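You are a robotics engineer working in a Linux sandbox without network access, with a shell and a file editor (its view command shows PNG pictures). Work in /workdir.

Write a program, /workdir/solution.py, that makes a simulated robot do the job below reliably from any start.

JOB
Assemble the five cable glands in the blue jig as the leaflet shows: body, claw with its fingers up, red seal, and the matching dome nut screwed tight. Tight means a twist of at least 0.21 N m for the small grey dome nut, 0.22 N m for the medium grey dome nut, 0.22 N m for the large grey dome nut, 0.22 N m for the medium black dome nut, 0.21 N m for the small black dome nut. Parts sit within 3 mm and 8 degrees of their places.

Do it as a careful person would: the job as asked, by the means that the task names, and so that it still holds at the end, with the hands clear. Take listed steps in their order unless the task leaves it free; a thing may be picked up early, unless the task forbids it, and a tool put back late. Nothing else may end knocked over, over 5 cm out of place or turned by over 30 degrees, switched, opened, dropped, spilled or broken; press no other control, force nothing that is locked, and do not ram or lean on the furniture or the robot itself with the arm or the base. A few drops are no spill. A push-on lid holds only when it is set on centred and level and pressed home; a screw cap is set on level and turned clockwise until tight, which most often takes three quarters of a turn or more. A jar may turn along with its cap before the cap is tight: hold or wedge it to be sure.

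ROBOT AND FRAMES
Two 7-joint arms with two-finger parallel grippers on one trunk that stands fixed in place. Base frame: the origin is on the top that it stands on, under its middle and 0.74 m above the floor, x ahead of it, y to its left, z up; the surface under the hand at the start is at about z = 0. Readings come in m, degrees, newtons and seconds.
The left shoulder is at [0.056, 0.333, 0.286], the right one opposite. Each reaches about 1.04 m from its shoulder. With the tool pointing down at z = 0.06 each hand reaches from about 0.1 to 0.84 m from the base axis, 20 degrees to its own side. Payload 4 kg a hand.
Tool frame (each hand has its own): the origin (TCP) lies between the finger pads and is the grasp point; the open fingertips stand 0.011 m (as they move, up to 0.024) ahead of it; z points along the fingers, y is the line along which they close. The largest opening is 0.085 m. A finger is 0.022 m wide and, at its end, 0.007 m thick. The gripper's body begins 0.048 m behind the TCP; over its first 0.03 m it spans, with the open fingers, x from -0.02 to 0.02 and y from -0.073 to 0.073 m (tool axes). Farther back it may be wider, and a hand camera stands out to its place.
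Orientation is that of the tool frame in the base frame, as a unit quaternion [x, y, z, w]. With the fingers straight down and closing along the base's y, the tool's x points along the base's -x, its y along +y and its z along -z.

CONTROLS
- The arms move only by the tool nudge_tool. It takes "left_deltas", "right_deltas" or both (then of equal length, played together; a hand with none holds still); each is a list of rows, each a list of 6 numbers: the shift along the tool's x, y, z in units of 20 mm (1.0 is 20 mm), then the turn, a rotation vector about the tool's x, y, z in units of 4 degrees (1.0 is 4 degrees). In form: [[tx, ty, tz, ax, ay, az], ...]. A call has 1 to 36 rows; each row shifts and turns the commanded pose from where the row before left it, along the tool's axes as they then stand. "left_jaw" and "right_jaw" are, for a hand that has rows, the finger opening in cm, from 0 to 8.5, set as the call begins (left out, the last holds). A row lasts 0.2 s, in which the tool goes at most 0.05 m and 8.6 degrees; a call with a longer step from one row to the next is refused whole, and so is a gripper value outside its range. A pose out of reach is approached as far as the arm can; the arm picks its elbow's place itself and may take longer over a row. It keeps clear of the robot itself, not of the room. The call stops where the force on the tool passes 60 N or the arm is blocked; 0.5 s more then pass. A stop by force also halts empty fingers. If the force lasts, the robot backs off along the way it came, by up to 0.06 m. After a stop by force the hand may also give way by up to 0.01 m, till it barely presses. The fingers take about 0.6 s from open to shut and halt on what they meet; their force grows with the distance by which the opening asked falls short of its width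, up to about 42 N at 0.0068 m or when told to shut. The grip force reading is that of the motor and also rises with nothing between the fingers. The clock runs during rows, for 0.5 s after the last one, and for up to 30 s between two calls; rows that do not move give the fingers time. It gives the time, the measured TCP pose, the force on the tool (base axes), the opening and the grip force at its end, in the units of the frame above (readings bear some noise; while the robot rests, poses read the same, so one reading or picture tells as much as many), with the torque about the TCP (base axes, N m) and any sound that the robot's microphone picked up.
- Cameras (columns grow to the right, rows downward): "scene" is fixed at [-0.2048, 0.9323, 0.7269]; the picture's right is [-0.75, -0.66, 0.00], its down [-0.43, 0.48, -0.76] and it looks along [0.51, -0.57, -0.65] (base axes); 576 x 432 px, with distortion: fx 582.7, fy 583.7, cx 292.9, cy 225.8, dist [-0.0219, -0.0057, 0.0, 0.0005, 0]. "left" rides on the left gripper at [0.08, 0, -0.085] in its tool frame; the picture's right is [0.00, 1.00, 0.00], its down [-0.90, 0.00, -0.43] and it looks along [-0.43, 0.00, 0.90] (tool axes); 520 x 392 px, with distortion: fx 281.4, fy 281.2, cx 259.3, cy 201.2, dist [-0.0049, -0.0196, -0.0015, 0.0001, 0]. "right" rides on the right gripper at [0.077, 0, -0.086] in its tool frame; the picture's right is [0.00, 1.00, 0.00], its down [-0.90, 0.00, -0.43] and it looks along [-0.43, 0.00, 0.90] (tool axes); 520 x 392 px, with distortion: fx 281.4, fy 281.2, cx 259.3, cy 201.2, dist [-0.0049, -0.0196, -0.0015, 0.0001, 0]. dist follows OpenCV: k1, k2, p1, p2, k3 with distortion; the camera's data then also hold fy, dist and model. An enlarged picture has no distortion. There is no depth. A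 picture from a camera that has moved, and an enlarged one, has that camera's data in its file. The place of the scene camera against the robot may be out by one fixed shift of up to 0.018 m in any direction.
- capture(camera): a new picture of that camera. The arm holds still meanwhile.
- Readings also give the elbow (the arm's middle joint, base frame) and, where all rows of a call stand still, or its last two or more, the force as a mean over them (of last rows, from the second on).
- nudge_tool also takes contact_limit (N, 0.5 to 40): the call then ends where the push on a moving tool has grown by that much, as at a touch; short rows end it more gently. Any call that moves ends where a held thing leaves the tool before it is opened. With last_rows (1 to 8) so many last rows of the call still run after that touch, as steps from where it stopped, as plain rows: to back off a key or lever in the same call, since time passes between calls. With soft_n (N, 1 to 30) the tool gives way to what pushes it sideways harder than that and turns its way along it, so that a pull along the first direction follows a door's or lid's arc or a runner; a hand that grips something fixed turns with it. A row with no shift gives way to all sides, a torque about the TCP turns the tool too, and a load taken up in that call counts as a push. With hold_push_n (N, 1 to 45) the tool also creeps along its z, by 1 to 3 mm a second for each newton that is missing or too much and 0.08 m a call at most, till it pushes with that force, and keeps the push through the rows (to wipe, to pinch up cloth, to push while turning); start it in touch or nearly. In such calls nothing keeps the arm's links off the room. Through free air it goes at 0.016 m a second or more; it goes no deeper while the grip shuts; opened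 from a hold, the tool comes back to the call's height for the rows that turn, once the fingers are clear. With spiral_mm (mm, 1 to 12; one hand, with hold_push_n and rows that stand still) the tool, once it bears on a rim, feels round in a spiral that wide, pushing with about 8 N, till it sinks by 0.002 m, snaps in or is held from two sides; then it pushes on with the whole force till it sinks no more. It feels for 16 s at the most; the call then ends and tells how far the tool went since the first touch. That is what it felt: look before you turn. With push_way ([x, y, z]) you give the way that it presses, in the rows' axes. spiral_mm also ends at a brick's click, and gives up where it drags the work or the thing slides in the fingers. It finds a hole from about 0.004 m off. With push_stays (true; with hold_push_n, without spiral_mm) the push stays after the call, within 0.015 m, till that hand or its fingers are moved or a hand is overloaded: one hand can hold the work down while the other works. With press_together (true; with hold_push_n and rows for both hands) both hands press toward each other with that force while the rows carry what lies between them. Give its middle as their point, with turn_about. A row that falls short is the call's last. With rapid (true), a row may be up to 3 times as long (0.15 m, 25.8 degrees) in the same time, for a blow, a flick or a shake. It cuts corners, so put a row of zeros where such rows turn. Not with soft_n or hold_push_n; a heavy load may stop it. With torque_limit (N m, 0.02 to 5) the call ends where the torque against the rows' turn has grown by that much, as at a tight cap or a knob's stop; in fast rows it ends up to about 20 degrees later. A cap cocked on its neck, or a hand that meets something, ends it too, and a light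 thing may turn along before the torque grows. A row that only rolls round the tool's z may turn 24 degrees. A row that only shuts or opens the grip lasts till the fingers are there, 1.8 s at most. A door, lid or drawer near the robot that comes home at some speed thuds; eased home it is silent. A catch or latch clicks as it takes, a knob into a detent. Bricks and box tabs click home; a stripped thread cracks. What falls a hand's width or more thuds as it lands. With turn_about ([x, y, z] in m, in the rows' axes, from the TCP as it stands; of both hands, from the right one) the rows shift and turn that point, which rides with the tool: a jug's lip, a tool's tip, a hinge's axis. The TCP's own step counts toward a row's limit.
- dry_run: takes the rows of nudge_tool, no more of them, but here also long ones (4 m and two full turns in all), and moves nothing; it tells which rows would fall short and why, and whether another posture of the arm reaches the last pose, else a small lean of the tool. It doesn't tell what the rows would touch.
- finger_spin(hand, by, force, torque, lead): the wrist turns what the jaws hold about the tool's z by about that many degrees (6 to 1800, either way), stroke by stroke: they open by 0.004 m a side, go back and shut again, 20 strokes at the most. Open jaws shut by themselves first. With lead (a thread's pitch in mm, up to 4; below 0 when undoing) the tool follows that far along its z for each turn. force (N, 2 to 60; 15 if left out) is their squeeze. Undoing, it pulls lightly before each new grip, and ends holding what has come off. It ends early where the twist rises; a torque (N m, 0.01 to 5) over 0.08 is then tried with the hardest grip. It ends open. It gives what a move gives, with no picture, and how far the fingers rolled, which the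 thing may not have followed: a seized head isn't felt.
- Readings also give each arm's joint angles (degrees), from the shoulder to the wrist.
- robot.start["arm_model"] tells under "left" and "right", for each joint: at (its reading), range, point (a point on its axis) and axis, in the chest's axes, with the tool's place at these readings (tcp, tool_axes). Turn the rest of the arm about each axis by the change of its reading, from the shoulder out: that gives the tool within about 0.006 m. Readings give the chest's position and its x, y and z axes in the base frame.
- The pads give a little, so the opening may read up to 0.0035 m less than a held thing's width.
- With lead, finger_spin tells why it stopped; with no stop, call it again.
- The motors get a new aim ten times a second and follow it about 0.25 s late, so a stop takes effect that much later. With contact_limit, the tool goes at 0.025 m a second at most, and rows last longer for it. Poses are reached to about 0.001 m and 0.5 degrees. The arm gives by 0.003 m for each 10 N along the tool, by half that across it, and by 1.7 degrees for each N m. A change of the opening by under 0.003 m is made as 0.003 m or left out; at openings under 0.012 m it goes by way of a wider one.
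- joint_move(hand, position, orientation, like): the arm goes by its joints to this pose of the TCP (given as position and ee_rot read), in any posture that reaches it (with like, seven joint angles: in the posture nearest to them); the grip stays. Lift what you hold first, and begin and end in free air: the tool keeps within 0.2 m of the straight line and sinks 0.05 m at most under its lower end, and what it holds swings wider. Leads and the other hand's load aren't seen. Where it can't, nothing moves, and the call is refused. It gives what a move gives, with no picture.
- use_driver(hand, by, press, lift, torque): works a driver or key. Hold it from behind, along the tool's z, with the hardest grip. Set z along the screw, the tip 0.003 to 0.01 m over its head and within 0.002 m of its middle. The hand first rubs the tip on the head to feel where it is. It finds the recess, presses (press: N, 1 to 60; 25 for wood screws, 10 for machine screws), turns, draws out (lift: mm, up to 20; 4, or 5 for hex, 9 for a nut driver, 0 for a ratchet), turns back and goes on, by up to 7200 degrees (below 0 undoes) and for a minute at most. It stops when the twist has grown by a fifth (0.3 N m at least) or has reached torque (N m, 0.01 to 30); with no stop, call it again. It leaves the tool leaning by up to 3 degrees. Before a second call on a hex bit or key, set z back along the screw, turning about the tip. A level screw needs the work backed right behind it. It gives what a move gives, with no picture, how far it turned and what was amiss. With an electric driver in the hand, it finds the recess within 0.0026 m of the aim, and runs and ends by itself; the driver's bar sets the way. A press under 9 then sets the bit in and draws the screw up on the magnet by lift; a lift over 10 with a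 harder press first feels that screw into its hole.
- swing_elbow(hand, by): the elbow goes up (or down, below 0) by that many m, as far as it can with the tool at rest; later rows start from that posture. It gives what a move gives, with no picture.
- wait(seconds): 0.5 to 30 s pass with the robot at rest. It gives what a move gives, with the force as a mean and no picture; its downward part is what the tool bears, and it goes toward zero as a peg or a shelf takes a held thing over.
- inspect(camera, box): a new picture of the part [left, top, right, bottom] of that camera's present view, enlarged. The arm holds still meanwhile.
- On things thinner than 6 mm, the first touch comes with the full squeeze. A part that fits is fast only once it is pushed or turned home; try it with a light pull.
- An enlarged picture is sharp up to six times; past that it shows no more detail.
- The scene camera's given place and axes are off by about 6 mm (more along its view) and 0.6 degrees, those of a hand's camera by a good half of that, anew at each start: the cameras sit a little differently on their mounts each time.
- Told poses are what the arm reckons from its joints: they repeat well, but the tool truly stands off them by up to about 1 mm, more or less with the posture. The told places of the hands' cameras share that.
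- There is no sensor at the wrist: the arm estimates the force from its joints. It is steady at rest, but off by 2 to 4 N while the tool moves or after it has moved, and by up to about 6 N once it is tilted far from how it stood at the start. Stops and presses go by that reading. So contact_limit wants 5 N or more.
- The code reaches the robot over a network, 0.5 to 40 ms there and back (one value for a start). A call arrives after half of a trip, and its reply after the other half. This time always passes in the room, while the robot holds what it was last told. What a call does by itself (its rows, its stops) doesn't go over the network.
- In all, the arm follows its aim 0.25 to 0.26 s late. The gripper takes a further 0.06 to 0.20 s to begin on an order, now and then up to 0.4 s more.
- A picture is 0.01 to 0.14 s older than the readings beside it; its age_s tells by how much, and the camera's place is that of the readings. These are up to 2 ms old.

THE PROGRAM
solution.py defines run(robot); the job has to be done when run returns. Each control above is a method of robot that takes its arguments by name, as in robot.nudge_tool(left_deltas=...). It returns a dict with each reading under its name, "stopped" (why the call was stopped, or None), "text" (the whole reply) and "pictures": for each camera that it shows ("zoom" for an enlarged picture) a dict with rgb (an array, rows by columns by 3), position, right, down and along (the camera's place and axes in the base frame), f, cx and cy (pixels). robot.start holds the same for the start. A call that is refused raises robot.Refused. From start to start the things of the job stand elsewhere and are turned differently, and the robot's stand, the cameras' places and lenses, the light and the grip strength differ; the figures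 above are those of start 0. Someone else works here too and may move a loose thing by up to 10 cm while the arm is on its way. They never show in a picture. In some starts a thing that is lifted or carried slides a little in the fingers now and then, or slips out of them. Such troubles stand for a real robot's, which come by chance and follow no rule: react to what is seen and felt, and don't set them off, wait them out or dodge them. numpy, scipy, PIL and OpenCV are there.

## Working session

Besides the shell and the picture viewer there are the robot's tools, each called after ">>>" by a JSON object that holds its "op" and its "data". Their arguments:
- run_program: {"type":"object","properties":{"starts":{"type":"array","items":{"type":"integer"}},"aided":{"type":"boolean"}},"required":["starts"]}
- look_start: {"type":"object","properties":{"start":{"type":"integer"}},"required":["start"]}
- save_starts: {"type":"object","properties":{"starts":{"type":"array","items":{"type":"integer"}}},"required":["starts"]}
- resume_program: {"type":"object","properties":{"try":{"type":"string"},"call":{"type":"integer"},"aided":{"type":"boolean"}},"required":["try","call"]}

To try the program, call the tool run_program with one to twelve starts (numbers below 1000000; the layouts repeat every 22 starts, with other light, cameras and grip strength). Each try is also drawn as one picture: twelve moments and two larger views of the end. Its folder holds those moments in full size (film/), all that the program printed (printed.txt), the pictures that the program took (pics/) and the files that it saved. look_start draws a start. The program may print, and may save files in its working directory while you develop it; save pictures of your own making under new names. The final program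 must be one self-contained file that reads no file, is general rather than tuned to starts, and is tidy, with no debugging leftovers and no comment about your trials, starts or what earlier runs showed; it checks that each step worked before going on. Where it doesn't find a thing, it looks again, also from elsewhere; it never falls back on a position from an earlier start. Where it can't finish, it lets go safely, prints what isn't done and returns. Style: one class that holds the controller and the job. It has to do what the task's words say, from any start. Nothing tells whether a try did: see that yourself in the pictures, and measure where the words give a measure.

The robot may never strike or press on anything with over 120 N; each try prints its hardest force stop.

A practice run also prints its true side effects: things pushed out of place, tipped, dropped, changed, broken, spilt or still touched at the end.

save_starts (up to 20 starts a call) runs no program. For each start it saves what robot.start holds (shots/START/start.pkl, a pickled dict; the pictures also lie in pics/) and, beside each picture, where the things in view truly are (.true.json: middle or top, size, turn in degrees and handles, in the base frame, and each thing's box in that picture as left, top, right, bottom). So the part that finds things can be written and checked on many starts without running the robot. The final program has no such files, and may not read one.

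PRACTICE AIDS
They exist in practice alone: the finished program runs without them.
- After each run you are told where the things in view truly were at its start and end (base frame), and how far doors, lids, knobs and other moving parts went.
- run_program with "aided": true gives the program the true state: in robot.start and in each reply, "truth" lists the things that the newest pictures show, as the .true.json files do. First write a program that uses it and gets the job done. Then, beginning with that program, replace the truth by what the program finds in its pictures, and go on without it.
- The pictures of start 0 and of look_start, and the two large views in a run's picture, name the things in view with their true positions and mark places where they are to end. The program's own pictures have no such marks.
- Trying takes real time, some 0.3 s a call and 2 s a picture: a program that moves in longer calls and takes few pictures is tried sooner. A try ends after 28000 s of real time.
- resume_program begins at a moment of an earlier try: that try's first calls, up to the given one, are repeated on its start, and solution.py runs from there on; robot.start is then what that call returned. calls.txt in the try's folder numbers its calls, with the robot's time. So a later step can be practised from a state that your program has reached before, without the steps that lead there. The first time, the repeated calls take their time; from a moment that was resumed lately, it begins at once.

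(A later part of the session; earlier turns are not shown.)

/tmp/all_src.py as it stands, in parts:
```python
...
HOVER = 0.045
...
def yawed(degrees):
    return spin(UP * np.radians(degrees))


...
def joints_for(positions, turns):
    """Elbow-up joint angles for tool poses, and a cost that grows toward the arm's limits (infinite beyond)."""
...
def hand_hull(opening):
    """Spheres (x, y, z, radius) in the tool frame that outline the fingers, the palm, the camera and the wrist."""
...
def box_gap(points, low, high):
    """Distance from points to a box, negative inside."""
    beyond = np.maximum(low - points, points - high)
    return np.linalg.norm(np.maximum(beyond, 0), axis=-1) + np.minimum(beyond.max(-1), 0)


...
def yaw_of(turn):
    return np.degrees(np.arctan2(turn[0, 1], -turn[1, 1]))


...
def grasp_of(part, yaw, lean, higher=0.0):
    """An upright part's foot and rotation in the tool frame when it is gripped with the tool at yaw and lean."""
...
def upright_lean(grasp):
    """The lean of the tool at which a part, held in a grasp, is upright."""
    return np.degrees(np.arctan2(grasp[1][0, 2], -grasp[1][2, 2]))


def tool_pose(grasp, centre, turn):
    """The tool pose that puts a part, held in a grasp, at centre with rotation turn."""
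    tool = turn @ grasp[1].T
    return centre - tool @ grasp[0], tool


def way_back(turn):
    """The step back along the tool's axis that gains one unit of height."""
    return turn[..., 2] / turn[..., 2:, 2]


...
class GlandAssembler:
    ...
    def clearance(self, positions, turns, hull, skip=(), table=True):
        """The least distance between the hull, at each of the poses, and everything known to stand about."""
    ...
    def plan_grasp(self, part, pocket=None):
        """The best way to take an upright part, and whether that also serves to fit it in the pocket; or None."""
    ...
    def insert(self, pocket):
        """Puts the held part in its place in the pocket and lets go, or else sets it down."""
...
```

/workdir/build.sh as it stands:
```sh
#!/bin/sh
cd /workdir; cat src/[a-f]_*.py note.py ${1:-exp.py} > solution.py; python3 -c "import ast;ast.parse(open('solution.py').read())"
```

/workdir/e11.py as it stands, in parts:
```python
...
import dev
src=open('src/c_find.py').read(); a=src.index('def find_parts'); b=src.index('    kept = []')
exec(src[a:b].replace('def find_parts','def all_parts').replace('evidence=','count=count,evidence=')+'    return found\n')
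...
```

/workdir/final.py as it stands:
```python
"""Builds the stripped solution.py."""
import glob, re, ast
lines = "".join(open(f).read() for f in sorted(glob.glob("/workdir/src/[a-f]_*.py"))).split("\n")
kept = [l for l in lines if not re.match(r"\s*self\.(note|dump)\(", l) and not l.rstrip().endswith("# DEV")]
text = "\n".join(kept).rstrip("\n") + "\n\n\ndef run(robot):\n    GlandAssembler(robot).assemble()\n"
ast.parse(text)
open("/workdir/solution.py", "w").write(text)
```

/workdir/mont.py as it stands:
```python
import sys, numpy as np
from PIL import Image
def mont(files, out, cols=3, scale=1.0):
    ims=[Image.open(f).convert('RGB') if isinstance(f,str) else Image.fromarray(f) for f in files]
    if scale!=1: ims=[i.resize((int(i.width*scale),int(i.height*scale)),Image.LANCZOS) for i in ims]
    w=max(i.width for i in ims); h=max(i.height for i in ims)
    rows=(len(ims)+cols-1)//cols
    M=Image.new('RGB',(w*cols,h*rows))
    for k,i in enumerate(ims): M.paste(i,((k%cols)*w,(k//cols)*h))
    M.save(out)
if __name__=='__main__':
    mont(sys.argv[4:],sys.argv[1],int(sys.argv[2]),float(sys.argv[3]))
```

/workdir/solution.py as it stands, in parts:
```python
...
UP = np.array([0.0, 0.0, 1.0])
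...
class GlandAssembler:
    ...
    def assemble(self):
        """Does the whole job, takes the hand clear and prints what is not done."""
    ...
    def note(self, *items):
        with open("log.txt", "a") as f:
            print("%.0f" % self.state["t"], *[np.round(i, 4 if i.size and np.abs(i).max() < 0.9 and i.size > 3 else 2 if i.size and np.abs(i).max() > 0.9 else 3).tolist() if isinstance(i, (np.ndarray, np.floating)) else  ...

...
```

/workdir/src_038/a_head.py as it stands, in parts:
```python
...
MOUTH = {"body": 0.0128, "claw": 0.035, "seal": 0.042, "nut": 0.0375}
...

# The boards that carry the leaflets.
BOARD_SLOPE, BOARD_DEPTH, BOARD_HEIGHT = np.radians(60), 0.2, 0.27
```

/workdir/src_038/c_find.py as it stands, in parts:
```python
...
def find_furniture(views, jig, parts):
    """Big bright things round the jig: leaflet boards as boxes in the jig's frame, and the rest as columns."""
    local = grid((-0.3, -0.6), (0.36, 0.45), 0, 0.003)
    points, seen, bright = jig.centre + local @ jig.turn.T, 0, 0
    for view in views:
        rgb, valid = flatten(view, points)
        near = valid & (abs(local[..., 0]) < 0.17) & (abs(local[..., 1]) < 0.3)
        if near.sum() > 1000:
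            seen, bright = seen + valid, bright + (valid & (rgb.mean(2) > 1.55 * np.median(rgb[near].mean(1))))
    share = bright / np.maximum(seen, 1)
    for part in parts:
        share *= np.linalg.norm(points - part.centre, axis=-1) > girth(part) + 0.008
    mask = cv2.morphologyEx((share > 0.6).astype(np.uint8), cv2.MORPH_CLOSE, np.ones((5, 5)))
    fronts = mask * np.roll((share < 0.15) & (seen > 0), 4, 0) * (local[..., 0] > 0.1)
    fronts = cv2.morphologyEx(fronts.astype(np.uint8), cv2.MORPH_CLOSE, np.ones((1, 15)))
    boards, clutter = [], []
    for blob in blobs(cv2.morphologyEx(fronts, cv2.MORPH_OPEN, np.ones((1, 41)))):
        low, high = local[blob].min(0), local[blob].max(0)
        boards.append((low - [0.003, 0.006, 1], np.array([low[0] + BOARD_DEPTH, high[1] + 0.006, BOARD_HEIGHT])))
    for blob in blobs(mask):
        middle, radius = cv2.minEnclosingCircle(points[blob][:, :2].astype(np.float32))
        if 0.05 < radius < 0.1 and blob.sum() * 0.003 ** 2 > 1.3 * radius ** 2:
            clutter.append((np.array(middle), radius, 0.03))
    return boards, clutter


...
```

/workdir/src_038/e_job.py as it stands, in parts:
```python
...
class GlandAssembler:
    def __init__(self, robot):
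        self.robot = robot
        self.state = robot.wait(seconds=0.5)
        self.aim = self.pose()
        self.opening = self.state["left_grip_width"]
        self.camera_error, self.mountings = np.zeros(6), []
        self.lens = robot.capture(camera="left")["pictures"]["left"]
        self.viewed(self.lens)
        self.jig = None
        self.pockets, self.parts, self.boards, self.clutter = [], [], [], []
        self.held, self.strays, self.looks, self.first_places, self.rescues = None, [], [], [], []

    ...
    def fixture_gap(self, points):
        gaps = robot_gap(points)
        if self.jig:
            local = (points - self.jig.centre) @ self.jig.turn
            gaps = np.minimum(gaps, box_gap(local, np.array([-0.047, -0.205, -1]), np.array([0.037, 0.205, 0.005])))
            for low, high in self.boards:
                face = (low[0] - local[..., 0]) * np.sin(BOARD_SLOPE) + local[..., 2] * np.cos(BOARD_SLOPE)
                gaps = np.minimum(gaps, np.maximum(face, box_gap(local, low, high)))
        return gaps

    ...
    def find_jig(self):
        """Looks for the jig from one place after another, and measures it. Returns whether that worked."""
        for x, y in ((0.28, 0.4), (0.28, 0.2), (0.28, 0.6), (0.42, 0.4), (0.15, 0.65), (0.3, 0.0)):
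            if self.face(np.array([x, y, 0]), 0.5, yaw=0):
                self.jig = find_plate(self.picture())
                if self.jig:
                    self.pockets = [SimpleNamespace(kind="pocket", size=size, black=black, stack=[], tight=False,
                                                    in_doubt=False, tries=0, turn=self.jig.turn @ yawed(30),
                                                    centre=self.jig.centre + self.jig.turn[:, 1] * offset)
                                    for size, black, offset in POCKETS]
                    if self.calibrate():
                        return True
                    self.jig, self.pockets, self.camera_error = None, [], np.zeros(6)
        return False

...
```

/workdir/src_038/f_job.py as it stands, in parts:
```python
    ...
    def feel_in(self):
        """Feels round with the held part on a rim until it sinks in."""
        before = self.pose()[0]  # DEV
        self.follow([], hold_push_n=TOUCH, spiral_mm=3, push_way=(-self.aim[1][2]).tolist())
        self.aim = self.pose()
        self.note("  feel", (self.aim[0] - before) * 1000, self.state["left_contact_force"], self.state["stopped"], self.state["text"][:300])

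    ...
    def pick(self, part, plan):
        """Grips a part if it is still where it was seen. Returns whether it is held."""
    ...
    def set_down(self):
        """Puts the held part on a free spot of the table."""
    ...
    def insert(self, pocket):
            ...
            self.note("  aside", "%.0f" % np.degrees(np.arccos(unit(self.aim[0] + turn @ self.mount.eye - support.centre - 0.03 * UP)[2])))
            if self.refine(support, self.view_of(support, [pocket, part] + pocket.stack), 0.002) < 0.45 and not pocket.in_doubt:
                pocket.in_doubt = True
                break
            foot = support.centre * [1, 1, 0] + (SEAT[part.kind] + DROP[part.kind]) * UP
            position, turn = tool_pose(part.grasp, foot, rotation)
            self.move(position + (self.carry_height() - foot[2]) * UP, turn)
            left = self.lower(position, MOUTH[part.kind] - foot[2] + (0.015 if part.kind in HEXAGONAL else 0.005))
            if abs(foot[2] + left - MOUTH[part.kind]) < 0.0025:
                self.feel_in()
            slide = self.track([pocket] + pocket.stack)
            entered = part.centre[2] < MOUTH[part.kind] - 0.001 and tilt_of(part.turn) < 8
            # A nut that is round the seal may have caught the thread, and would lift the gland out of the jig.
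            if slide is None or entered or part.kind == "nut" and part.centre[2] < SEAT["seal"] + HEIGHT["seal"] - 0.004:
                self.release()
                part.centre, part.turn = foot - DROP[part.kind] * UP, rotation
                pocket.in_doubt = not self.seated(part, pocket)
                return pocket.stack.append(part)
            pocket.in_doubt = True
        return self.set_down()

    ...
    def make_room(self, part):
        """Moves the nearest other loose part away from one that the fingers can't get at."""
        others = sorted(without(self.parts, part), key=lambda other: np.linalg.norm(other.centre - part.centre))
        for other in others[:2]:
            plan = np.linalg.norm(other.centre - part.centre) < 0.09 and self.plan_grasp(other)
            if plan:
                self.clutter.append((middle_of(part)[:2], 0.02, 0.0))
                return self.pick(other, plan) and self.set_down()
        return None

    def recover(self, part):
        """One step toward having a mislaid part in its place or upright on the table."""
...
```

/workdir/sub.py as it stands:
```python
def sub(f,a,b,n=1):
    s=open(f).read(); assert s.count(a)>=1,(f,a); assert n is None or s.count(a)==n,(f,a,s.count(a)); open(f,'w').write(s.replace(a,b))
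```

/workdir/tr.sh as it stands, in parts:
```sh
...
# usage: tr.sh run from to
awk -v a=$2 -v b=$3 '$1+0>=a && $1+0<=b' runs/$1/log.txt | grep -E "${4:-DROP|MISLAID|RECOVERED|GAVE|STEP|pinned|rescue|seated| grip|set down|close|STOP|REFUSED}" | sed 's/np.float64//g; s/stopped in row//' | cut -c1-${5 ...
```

```bash
cd /workdir; for r in 024_start24 028_start46 031_start68 033_start90; do grep -A3 "look nut 0 \[0.56" runs/$r/log.txt | head -4 | cut -c1-120; done; grep adjust runs/043_start112/log.txt | tail -1; awk '$1+0>=430 && $1+0<=478' runs/043_start109/log.txt | sed 's/np.float64//g' | cut -c1-190; cat > /tmp/t.py <<'E'
import sys; sys.path.insert(0,'/workdir')
from dev import *
import time
G=GlandAssembler.__new__(GlandAssembler); G.note=lambda *a:None
G.jig=SimpleNamespace(centre=np.array([0.292,0.495,0]),turn=np.eye(3)); G.pockets=[]; G.clutter=[]; G.held=None
for ey in (-0.215,-0.22,-0.225,-0.23):
  for ex in (0.205,0.212):
    G.boards=[(np.array([0.18,-0.61,-1]),np.array([0.38,-0.36,0.27])),(np.array([ex,ey,-1]),np.array([ex+0.2,0.22,0.27]))]
    out=[]
    for yaw in (0,10,20,30,40,50):
        p=SimpleNamespace(kind='nut',size=0,black=True,centre=np.array([0.561,0.242,0]),turn=yawed(yaw)); G.parts=[p]
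        b=G.plan_grasp(p); out.append(b and (round(b.cost,1),round(upright_lean(b.grasp)),round(yaw_of(tool_pose(b.grasp,p.centre,p.turn)[1]))))
    print(ey,ex,out)
E
python3 /tmp/t.py
```

```text
1041 look nut 0 [0.56, 0.242] nut0b:0.73 slant 2
1041   refine nut 0.73 [-0.124, 0.426]
1041   plan None
1041 STEP nut 0 True False
1236 look nut 0 [0.562, 0.241] nut0b:0.71 slant 2
1236   refine nut 0.68 [-0.022, 0.161] off [0.786, -0.009, 0.375]
1236   plan ('15.49', 0.01, False, -26)
1242   hover 0.66 [0.209, -0.37] off [-0.49, -0.835, -0.31]
879 look nut 0 [0.562, 0.24] nut0b:0.75 slant 8
879   refine nut 0.78 [-0.084, -0.352] off [0.419, 0.152, 0.382]
879   plan None
879 STEP nut 0 True False
873 look nut 0 [0.56, 0.242] nut0b:0.70 slant 1
873   refine nut 0.71 [-0.379, -0.209] off [-0.191, 0.578, 0.185]
873   plan ('15.50', 0.01, False, -26)
878   hover 0.70 [-0.72, 0.471] off [0.492, 0.372, -0.143]
32 adjust [-1.22, -0.07, -6.91] [-0.108, -0.356, 0.04] [0.292, 0.495] -0.029
430   hover 0.64 [-0.853, 0.319] off [-0.471, -0.114, 0.187]
433   lower left -0.1 [-0.093, -0.318] [-0.8, 0.2, 2.2] None
434   grip -0.9 17.3 0.42 [-0.94, 1.14]
435   carry 0 1 16 gap 0.024
439   track 0.73 0.3 off [0.329, 0.461, -0.127]
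439   aside 14
439   refine body 0.59 [0.295, 0.262] off [0.411, 0.407, -0.077]
442   lower left 0.8 [0.146, -0.045] [-1.5, -1.4, 1.4] None
442   track 0.74 0.2 off [0.137, 0.164, -0.682]
445   seated claw 0 0.56 [0.222, -0.045] tilt 0.6 0.54
445 STEP claw 0 True True
447 look seal 0 [0.368, 0.351] seal0:0.86 slant 11
447   refine seal 0.89 [0.162, 0.344] off [0.224, -0.02, -0.135]
447   plan ('0.37', 0.014, np.True_, -12)
451   hover 0.78 [-0.6, -0.004] off [-0.092, 0.494, 0.144]
454   lower left 0.0 [-0.585, 0.182] [-0.7, 0.2, 3.2] None
455   grip -1.3 23.3 0.58 [-1.69, 0.88]
456   carry 0 1 6 gap 0.016
458   track 0.79 0.4 off [0.743, 0.084, -0.201]
458   aside 17
458   refine claw 0.59 [0.282, 0.047] off [0.687, -0.006, -0.172]
461   lower left 7.4 [0.886, -0.225] [-0.5, -1.0, 2.5] stopped in row 3 (left hand): the force on the tool changed by as much as was asked; the commanded pose now lies on the row's line, as 
478   feel [6.0, 6.8, -4.5] [-3.0, 3.6, 11.9] None t: 478.5
478   track 0.83 5.0 off [0.185, 0.319, -0.211] [3.73, 0.0, -1.94] [-0.0, 20.71, -0.0] w -1.3
478   carry 0 1 21 gap 0.015
478   set down [0.422, 0.214, 0.032] tilt 0 lean -33 0.6
478   carry 0 1 21 gap 0.015
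-0.215 0.205 [(np.float64(14.9), -26, -130), (np.float64(13.2), -33, -140), (np.float64(15.7), -30, -140), (np.float64(14.9), -26, -130), (np.float64(14.9), -26, -130), (np.float64(14.9), -26, -130)]
-0.215 0.212 [(np.float64(14.5), -36, -150), (np.float64(12.1), -26, -140), (np.float64(15.7), -30, -140), (np.float64(14.9), -26, -130), (np.float64(14.9), -26, -130), (np.float64(14.9), -26, -130)]
-0.22 0.205 [(np.float64(16.2), -26, -130), (np.float64(16.2), -26, -130), None, (np.float64(16.2), -26, -130), (np.float64(16.2), -26, -130), (np.float64(16.2), -26, -130)]
-0.22 0.212 [(np.float64(15.8), -26, -130), (np.float64(15.8), -26, -130), None, (np.float64(15.8), -26, -130), (np.float64(15.8), -26, -130), (np.float64(15.8), -26, -130)]
-0.225 0.205 [None, None, None, None, None, None]
-0.225 0.212 [None, None, None, None, None, None]
-0.23 0.205 [None, None, None, None, None, None]
-0.23 0.212 [None, None, None, None, None, None]
```

```bash
cd /workdir; for f in runs/0{2[4-9],3[0-9],43}_start*/log.txt; do awk -v f=${f#runs/} '/refine (body|claw|seal|pocket)/{r=$3} /  lower/{l=$4" "$5$6$7$8$9} /  feel/{print f, $1, "on", r, "left", l, $3 $4 $5; n=4} n>0 && /seated|STEP/{print "      ", substr($0,1,70); n=0}' $f; done | sed 's/\/log.txt//' | cut -c1-130 | tail -50
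cat > /tmp/t2.py <<'E'
import sys; sys.path.insert(0,'/workdir')
from dev import *
G=GlandAssembler.__new__(GlandAssembler); G.note=lambda *a:None
G.jig=SimpleNamespace(centre=np.array([0.292,0.495,0]),turn=np.eye(3)); G.pockets=[]; G.clutter=[]; G.held=None
G.boards=[(np.array([0.18,-0.61,-1]),np.array([0.38,-0.36,0.27])),(np.array([0.207,-0.225,-1]),np.array([0.407,0.22,0.27]))]
p=SimpleNamespace(kind='nut',size=0,black=True,centre=np.array([0.561,0.242,0]),turn=yawed(0)); G.parts=[p]
res=[]
for lean in range(-55,56,3):
    for yaw in range(-180,180,3):
        pos,turn=tool_pose(grasp_of(p,yaw,lean,0.0105),p.centre,p.turn)
        P=np.array([pos+r*way_back(turn) for r in (0,0.02,HOVER)]); T=np.array([turn]*3)
        if not np.isfinite(joints_for(P,T)[1]).all(): continue
        res.append((round(G.clearance(P,T,hand_hull(0.033+0.006),[p],table=False).min()*1000,1),yaw,lean))
print(sorted(res)[::-1][:25])
E
python3 /tmp/t2.py
```

```text
       520   seated body 0 0.72 [0.132, 0.298] tilt 0.3 0.72
035_start1006 869 on body left 6.0 [-0.807,0.265][-0.6,1.6,0.3] [0.0,2.4,-6.9]
       871   seated claw 1 0.72 [-1.43, -0.39] tilt 0.4 0.72
035_start1007 340 on pocket left 3.4 [0.224,-0.458][0.5,-0.5,2.6] [-0.2,0.2,-5.4]
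       343   seated body 1 0.75 [0.175, -0.158] tilt 0.1 0.75
035_start1007 1206 on body left 5.6 [0.554,0.158][-0.8,-0.8,-0.1] [-0.9,0.2,-6.8]
       1208   seated claw 1 0.68 [0.413, 0.49] tilt 0.5 0.67
035_start1007 1420 on claw left 6.3 [-0.555,0.43][-0.2,1.3,1.5] [3.3,-0.6,-6.4]
       1430 STEP seal 0 False False
036_start1002 102 on pocket left 3.1 [0.131,0.068][0.8,0.5,1.6] [1.8,0.7,-6.0]
       104   seated body 2 0.78 [0.341, 0.535] tilt 0.3 0.78
036_start1002 511 on pocket left 3.7 [-0.444,0.205][0.1,0.6,1.2] [0.2,3.0,-5.8]
       513   seated body 0 0.65 [-0.634, -0.102] tilt 0.0 0.65
036_start1002 1264 on claw left 7.6 [0.11,-1.34][-0.2,1.3,1.4] [1.5,-2.2,-0.7]
036_start1002 1278 on claw left 7.6 [-0.829,-0.668][-0.4,0.2,2.5] [2.1,-1.6,-8.5]
       1280   seated seal 0 0.80 [1.3, 1.42] tilt 3.2 0.84
036_start1003 213 on pocket left 3.5 [0.153,0.27][-0.2,-0.6,-0.2] [1.1,0.4,-5.2]
       215   seated body 1 0.79 [-0.203, -0.011] tilt 0.2 0.79
036_start1003 618 on body left 6.4 [0.095,-0.07][-0.4,-2.7,0.4] [-1.2,-0.8,-5.7]
       626 STEP claw 2 False False
036_start1003 1479 on claw left 7.6 [0.085,-0.418][-2.1,-0.5,-0.7] [-0.2,-2.2,-6.7]
       1481   seated seal 0 0.89 [0.669, 0.387] tilt 0.6 0.89
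036_start1004 586 on pocket left 3.0 [-0.067,0.106][1.2,0.9,0.3] [0.4,-0.9,-5.3]
       588   seated body 0 0.78 [0.062, 0.323] tilt 0.2 0.78
036_start1005 432 on pocket left 3.7 [-0.28,-0.293][0.9,3.4,0.3] [-1.7,1.4,-6.0]
       435   seated body 0 0.78 [-0.324, -0.529] tilt 0.1 0.79
036_start1011 437 on pocket left 3.4 [-0.166,0.499][2.2,-0.5,1.3] [-1.5,-1.2,-6.2]
       439   seated body 0 0.76 [-0.253, 0.092] tilt 0.2 0.75
036_start1011 473 on pocket left 2.7 [0.103,0.539][0.3,0.4,1.5] [3.6,0.9,-4.0]
       483 STEP body 0 True False
036_start1011 529 on body left 6.4 [-0.256,0.482][1.5,-0.1,1.1] [-1.4,0.9,-7.5]
       531   seated claw 2 0.64 [-0.98, 0.11] tilt 0.1 0.65
036_start1021 1056 on body left 6.1 [-0.093,0.324][-0.2,0.0,-0.5] [1.9,-1.2,-9.2]
       1058   seated claw 1 0.61 [0.015, -0.624] tilt 0.4 0.60
036_start1021 1126 on body left 5.7 [-0.086,0.03][0.4,0.1,0.9] [2.5,-0.4,-9.4]
       1128   seated claw 0 0.50 [0.118, 0.727] tilt 1.7 0.50
037_start1013 217 on pocket left 2.6 [-0.398,-0.101][-1.2,-1.2,0.7] [-0.9,0.6,-5.3]
       219   seated body 0 0.72 [-0.263, -0.518] tilt 0.1 0.73
037_start1019 235 on pocket left 2.4 [-0.15,-0.176][0.3,0.0,0.3] [-0.9,0.9,-5.7]
       238   seated body 0 0.76 [0.083, -0.418] tilt 0.1 0.76
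037_start1020 914 on body left 7.4 [0.246,-0.475][-1.4,-1.2,1.0] [-0.3,1.3,-2.0]
       927 STEP claw 1 False False
043_start108 173 on pocket left 2.5 [0.097,0.284][-0.8,-0.6,1.6] [0.7,-0.3,-6.2]
       176   seated body 0 0.72 [0.337, 0.462] tilt 0.5 0.73
043_start108 507 on body left 3.7 [-0.316,-0.056][-0.5,0.3,1.4] [-1.1,0.6,0.3]
       509   seated nut 2 0.88 [-0.701, -0.886] tilt 0.3 0.89
043_start109 478 on claw left 7.4 [0.886,-0.225][-0.5,-1.0,2.5] [6.0,6.8,-4.5]
       491 STEP seal 0 True False
043_start115 159 on pocket left 6.0 [0.543,0.005][0.4,-1.2,-0.4] [-0.8,0.4,-1.2]
       162   seated body 2 0.74 [-0.277, -0.301] tilt 0.4 0.74
[(np.float64(0.5), -126, -25), (np.float64(-0.8), -126, -28), (np.float64(-1.0), 36, 47), (np.float64(-1.0), -144, -49), (np.float64(-1.1), -129, -28), (np.float64(-1.1), -135, -34), (np.float64(-1.2), -129, -25), (np.float64(-1.4), -150, -55), (np.float64(-1.5), 45, 35), (np.float64(-1.5), 36, 44), (np.float64(-1.5), -132, -28), (np.float64(-1.5), -144, -46), (np.float64(-1.5), -147, -49), (np.float64(-1.8), 42, 35), (np.float64(-1.8), -147, -52), (np.float64(-1.9), -126, -22), (np.float64(-1.9), -135, -31), (np.float64(-1.9), -144, -43), (np.float64(-2.1), -123, -25), (np.float64(-2.2), -138, -34), (np.float64(-2.2), -147, -55), (np.float64(-2.3), -150, -52), (np.float64(-2.4), 48, 35), (np.float64(-2.4), -129, -22), (np.float64(-2.5), -147, -46)]
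```

```bash
cd /workdir; for f in runs/0{2[0-9],3[0-9],43}_start*/log.txt; do awk -v f=${f#runs/} '/  grip /{g=$4" "$5" "$6" "$7$8} /refine (body|claw|seal|pocket)/{r=$3} /  lower/{l=$4" "$5$6} /  feel/{if(r=="claw"){printf "%s %s grip %s left %s %s", f, $1, g, l, $3 $4 $5; n=4}} n>0 && /seated|STEP/{print "  ->", substr($0,1,60); n=0}' $f; done | sed 's/\/log.txt//' | cut -c1-190 | tail -30; cat runs/0{2[8-9],3[0-9],43}_start*/log.txt | grep -c "STEP seal"
```

```text
027_start31 1141 grip 11.0 0.64 [-1.03, -0.4] left 5.9 [0.506,-0.187] [-1.2,6.2,-6.9]  -> 1144   seated seal 0 0.86 [-1.37, -1.64] tilt 3.6 0.82
034_start1009 1013 grip 23.1 0.60 [-1.2, 0.36] left 7.9 [0.468,-0.526] [-4.1,-2.2,-7.4]  -> 1028 STEP seal 0 True False
034_start1009 1212 grip 23.3 0.65 [-1.45, 0.39] left 7.3 [1.53,-0.18] [-0.1,-2.0,-12.1]  -> 1215   seated seal 0 0.50 [0.65, 2.51] tilt 4.1 0.83
034_start1021 927 grip 18.3 0.59 [-2.13, -0.18] left 7.7 [-0.503,0.457] [0.1,2.7,-8.7]  -> 929   seated seal 1 0.81 [-0.17, -0.92] tilt 0.3 0.81
034_start1021 1263 grip 22.5 0.55 [-1.31, -0.86] left 8.2 [0.395,-0.309] [-1.5,-1.9,-10.0]  -> 1265   seated seal 0 0.85 [-0.626, 0.367] tilt 3.5 0.86
035_start1007 1420 grip 13.5 0.63 [-1.45, -0.36] left 6.3 [-0.555,0.43] [3.3,-0.6,-6.4]  -> 1430 STEP seal 0 False False
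036_start1002 1264 grip 19.9 0.60 [-0.667, 0.437] left 7.6 [0.11,-1.34] [1.5,-2.2,-0.7]036_start1002/log.txt 1278 grip 19.9 0.60 [-0.667, 0.437] left 7.6 [-0.829,-0.668] [2.1,-1.6,-8.5]  -> 
036_start1003 1479 grip 20.5 0.54 [-1.72, 0.33] left 7.6 [0.085,-0.418] [-0.2,-2.2,-6.7]  -> 1481   seated seal 0 0.89 [0.669, 0.387] tilt 0.6 0.89
043_start109 478 grip 23.3 0.58 [-1.69, 0.88] left 7.4 [0.886,-0.225] [6.0,6.8,-4.5]  -> 491 STEP seal 0 True False
702
```

```bash
cd /workdir; cat > ed.py <<'E'
from sub import sub
sub("src/c_find.py", "boards.append((low - [0.003, 0.006, 1], np.array([low[0] + BOARD_DEPTH, high[1] + 0.006, BOARD_HEIGHT])))",
    "boards.append((low - [0.003, 0, 1], np.array([low[0] + BOARD_DEPTH, high[1], BOARD_HEIGHT])))")
sub("src/a_head.py", """# The boards that carry the leaflets.
BOARD_SLOPE, BOARD_DEPTH, BOARD_HEIGHT = np.radians(60), 0.2, 0.27""",
"""# The boards that carry the leaflets, and the room left beside their bright outline, which is wider than they are.
BOARD_SLOPE, BOARD_DEPTH, BOARD_HEIGHT = np.radians(60), 0.2, 0.27
BOARD_MARGIN, LEAST_BOARD_MARGIN = 0.006, -0.003""")
sub("src/e_job.py", """        self.jig = None
        self.pockets,""", """        self.jig, self.board_margin = None, BOARD_MARGIN
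        self.pockets,""")
sub("src/e_job.py", """            for low, high in self.boards:
                face = (low[0] - local[..., 0]) * np.sin(BOARD_SLOPE) + local[..., 2] * np.cos(BOARD_SLOPE)
                gaps = np.minimum(gaps, np.maximum(face, box_gap(local, low, high)))""",
"""            margin = np.array([0, self.board_margin, 0])
            for low, high in self.boards:
                face = (low[0] - local[..., 0]) * np.sin(BOARD_SLOPE) + local[..., 2] * np.cos(BOARD_SLOPE)
                gaps = np.minimum(gaps, np.maximum(face, box_gap(local, low - margin, high + margin)))""")
sub("src/e_job.py", """                                                    in_doubt=False, tries=0, turn=self.jig.turn @ yawed(30),""",
"""                                                    in_doubt=False, missed=False, tries=0, turn=self.jig.turn @ yawed(30),""")
sub("src/f_job.py", """        \"\"\"Moves the nearest other loose part away from one that the fingers can't get at.\"\"\"""",
"""        \"\"\"Moves a neighbour away from a part that the fingers can't get at, or else lets the hand go nearer the boards.\"\"\"""")
sub("src/f_job.py", """                return self.pick(other, plan) and self.set_down()
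        return None
""", """                return self.pick(other, plan) and self.set_down()
        self.board_margin = max(self.board_margin - 0.003, LEAST_BOARD_MARGIN)
        return None
""")
sub("src/f_job.py", """            if abs(foot[2] + left - MOUTH[part.kind]) < 0.0025:
                self.feel_in()
""", """            if abs(foot[2] + left - MOUTH[part.kind]) < 0.0025:
                # Feeling round may tip a claw, so a seal that meets its rim is first gripped anew.
                if part.kind == "seal" and not pocket.missed:
                    pocket.missed = pocket.in_doubt = True
                    break
                self.feel_in()
""")
E
python3 ed.py; sed -n 60,140p mock.py; cat > /tmp/t.py <<'E'
import sys; sys.path.insert(0,'/workdir')
from dev import *
G=GlandAssembler.__new__(GlandAssembler); G.note=lambda *a:None
G.jig=SimpleNamespace(centre=np.array([0.292,0.495,0]),turn=np.eye(3)); G.pockets=[]; G.clutter=[]; G.held=None
for ey in (-0.219,-0.222):
  for m in (0.003,0,-0.003):
    G.board_margin=m
    G.boards=[(np.array([0.18,-0.60,-1]),np.array([0.38,-0.366,0.27])),(np.array([0.207,ey,-1]),np.array([0.407,0.214,0.27]))]
    out=[]
    for yaw in (0,10,20,25,30,40,50):
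        p=SimpleNamespace(kind='nut',size=0,black=True,centre=np.array([0.561,0.242,0]),turn=yawed(yaw)); G.parts=[p]
        b=G.plan_grasp(p); out.append(b and (round(float(b.cost)),round(upright_lean(b.grasp))))
    print(ey,m,out)
E
python3 /tmp/t.py
```

```text
        for r in np.array(left_deltas):
            d,a=r[:3]*0.02,r[3:]*4
            assert np.linalg.norm(d)<=0.05 and np.linalg.norm(a)<=(24 if np.abs(r[:5]).max()<1e-5 else 8.6),r
            s.p=s.p+s.R@d; s.R=s.R@spin(np.radians(a)); s.t+=max(0.2,np.linalg.norm(d)/0.025 if contact_limit else 0); s.sync()
            if not np.isfinite(joints_for(s.p[None],s.R[None])[1][0]): print('   out of reach',s.p.round(3),joints_for(s.p[None],s.R[None])[0].round())
            if torque_limit and s.held:
                s.held.turned=getattr(s.held,'turned',0)+np.linalg.norm(a)
                if s.held.turned>1465: return s.reply('the torque grew')
        return s.reply()
def play(start):
    r=Robot(start); G=S['GlandAssembler']
    def view(picture,error=np.zeros(6)):
        v=make_camera(picture,error); v.picture=picture; v.rgb=picture['rgb']; v.hidden=lambda p:0; return v
    S['make_view']=view
    S['fit']=lambda views,outline,centre,turn,freedoms:(views[0].hidden(centre[None]+[[0,0,0.01]]),(centre.copy(),turn.copy(),0.8))[1]
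    S['traced']=lambda *a:None
    S['find_plate']=lambda v:NS(centre=r.J,turn=np.eye(3))
    S['find_parts']=lambda v:[NS(kind=p.kind,size=p.size,black=p.black,centre=p.centre.copy(),turn=p.turn.copy(),score=0.8,evidence=3,whole=True,distance=np.linalg.norm(v.eye-p.centre)) for p in r.parts if p.centre[2]<0.001 and in_picture(v,project(v,p.centre[None]),25)[0]]
    S['find_furniture']=lambda *a:([(np.array([0.208,-0.208,-1]),np.array([0.41,0.235,0.27])),(np.array([0.176,-0.6,-1]),np.array([0.38,-0.358,0.27]))],[(r.J[:2]+[-0.018,-0.378],0.077,0.03)])
    if os.path.exists('log.txt'): os.remove('log.txt')
    t=time.time(); S['run'](r); L=open('log.txt').read()
    print(start,'placed',sum(p.centre[2]>0.001 for p in r.parts),'tight',sum(getattr(p,'turned',0)>1465 for p in r.parts),'t',round(r.t),'calls',r.calls,'pics',r.pics,'staged',L.count('set down'),'cpu',round(time.time()-t),[l for l in L.split('\n') if 'MISLAID' in l or 'joints' in l],flush=True)
if __name__=='__main__':
    os.makedirs('/tmp/mock%s'%sys.argv[1],exist_ok=True); os.chdir('/tmp/mock%s'%sys.argv[1])
    for a in sys.argv[1:]:
        try: play(int(a))
        except Exception: print(a,traceback.format_exc()[-900:])
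-0.219 0.003 [(17, -26), (17, -26), None, None, (17, -26), (17, -26), (17, -26)]
-0.219 0 [(15, -26), (14, -36), (17, -33), (17, -26), (15, -26), (15, -26), (15, -26)]
-0.219 -0.003 [(14, -26), (12, -36), (12, -30), (15, -26), (14, -26), (14, -26), (14, -26)]
-0.222 0.003 [None, None, None, None, None, None, None]
-0.222 0 [(17, -26), (17, -26), None, (19, -36), (17, -26), (17, -26), (17, -26)]
-0.222 -0.003 [(15, -26), (13, -36), (12, -30), (16, -30), (15, -26), (15, -26), (15, -26)]
```

```bash
cd /workdir; cat > exp_rim.py <<'E'


class Logged(GlandAssembler):
    hits = 0

    def dump(self, *a, **k):
        pass

    def lower(self, position, slow):
        if self.held and self.held.kind == "seal" and self.held.size == 0 and self.hits < 2 and position[2] > 0.04:
            self.hits += 1
            GlandAssembler.lower(self, position + 0.0074 * UP, slow)
            self.note("RIM")
            return 0.0074
        return GlandAssembler.lower(self, position, slow)


def run(robot):
    Logged(robot).assemble()
E
./build.sh exp_rim.py; (timeout 100 python3 mock.py 3 2>&1 | tail -2; grep -A12 RIM /tmp/mock3/log.txt | grep -E "RIM|STEP|set down|feel|seated" | cut -c1-100) ; python3 final.py && python3 lint.py; cp solution.py final_044.py; rm -rf src_044; cp -r src src_044; diff final_038.py solution.py; awk 'length>135' solution.py | wc -l
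```

```text
All five glands are assembled and tight.
3 placed 20 tight 5 t 1129 calls 570 pics 214 staged 4 cpu 13 []
370 RIM
370   set down [0.402, 0.444, 0.034] tilt 0 lean -0 0.4
378 STEP seal 0 False False
381   seated claw 0 0.80 [0.0, 0.0] tilt 0.0 0.80
400 RIM
401   feel [0.0, 0.0, 0.0] [0, 0, 0] None 
409   seated seal 0 0.80 [0.0, 0.0] tilt 0.0 0.80
409 STEP seal 0 False True
67c67
< # The boards that carry the leaflets.
---
> # The boards that carry the leaflets, and the room left beside their bright outline, which is wider than they are.
68a69
> BOARD_MARGIN, LEAST_BOARD_MARGIN = 0.006, -0.003
680c681
<         boards.append((low - [0.003, 0.006, 1], np.array([low[0] + BOARD_DEPTH, high[1] + 0.006, BOARD_HEIGHT])))
---
>         boards.append((low - [0.003, 0, 1], np.array([low[0] + BOARD_DEPTH, high[1], BOARD_HEIGHT])))
874c875
<         self.jig = None
---
>         self.jig, self.board_margin = None, BOARD_MARGIN
960a962
>             margin = np.array([0, self.board_margin, 0])
963c965
<                 gaps = np.minimum(gaps, np.maximum(face, box_gap(local, low, high)))
---
>                 gaps = np.minimum(gaps, np.maximum(face, box_gap(local, low - margin, high + margin)))
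1056c1058
<                                                     in_doubt=False, tries=0, turn=self.jig.turn @ yawed(30),
---
>                                                     in_doubt=False, missed=False, tries=0, turn=self.jig.turn @ yawed(30),
1606a1609,1612
>                 # Feeling round may tip a claw, so a seal that meets its rim is first gripped anew.
>                 if part.kind == "seal" and not pocket.missed:
>                     pocket.missed = pocket.in_doubt = True
>                     break
1702c1708
<         """Moves the nearest other loose part away from one that the fingers can't get at."""
---
>         """Moves a neighbour away from a part that the fingers can't get at, or else lets the hand go nearer the boards."""
1708a1715
>         self.board_margin = max(self.board_margin - 0.003, LEAST_BOARD_MARGIN)
4
```

```bash
cd /workdir; timeout 100 python3 mock.py 2 2>&1 | head -1; grep -n -E "note|dump|DEV|open\(" solution.py | head; tail -3 solution.py
```

```text
All five glands are assembled and tight.
1460:        """Shuts the fingers on a part and notes how it shows between them. Returns whether it is held."""

def run(robot):
    GlandAssembler(robot).assemble()
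```

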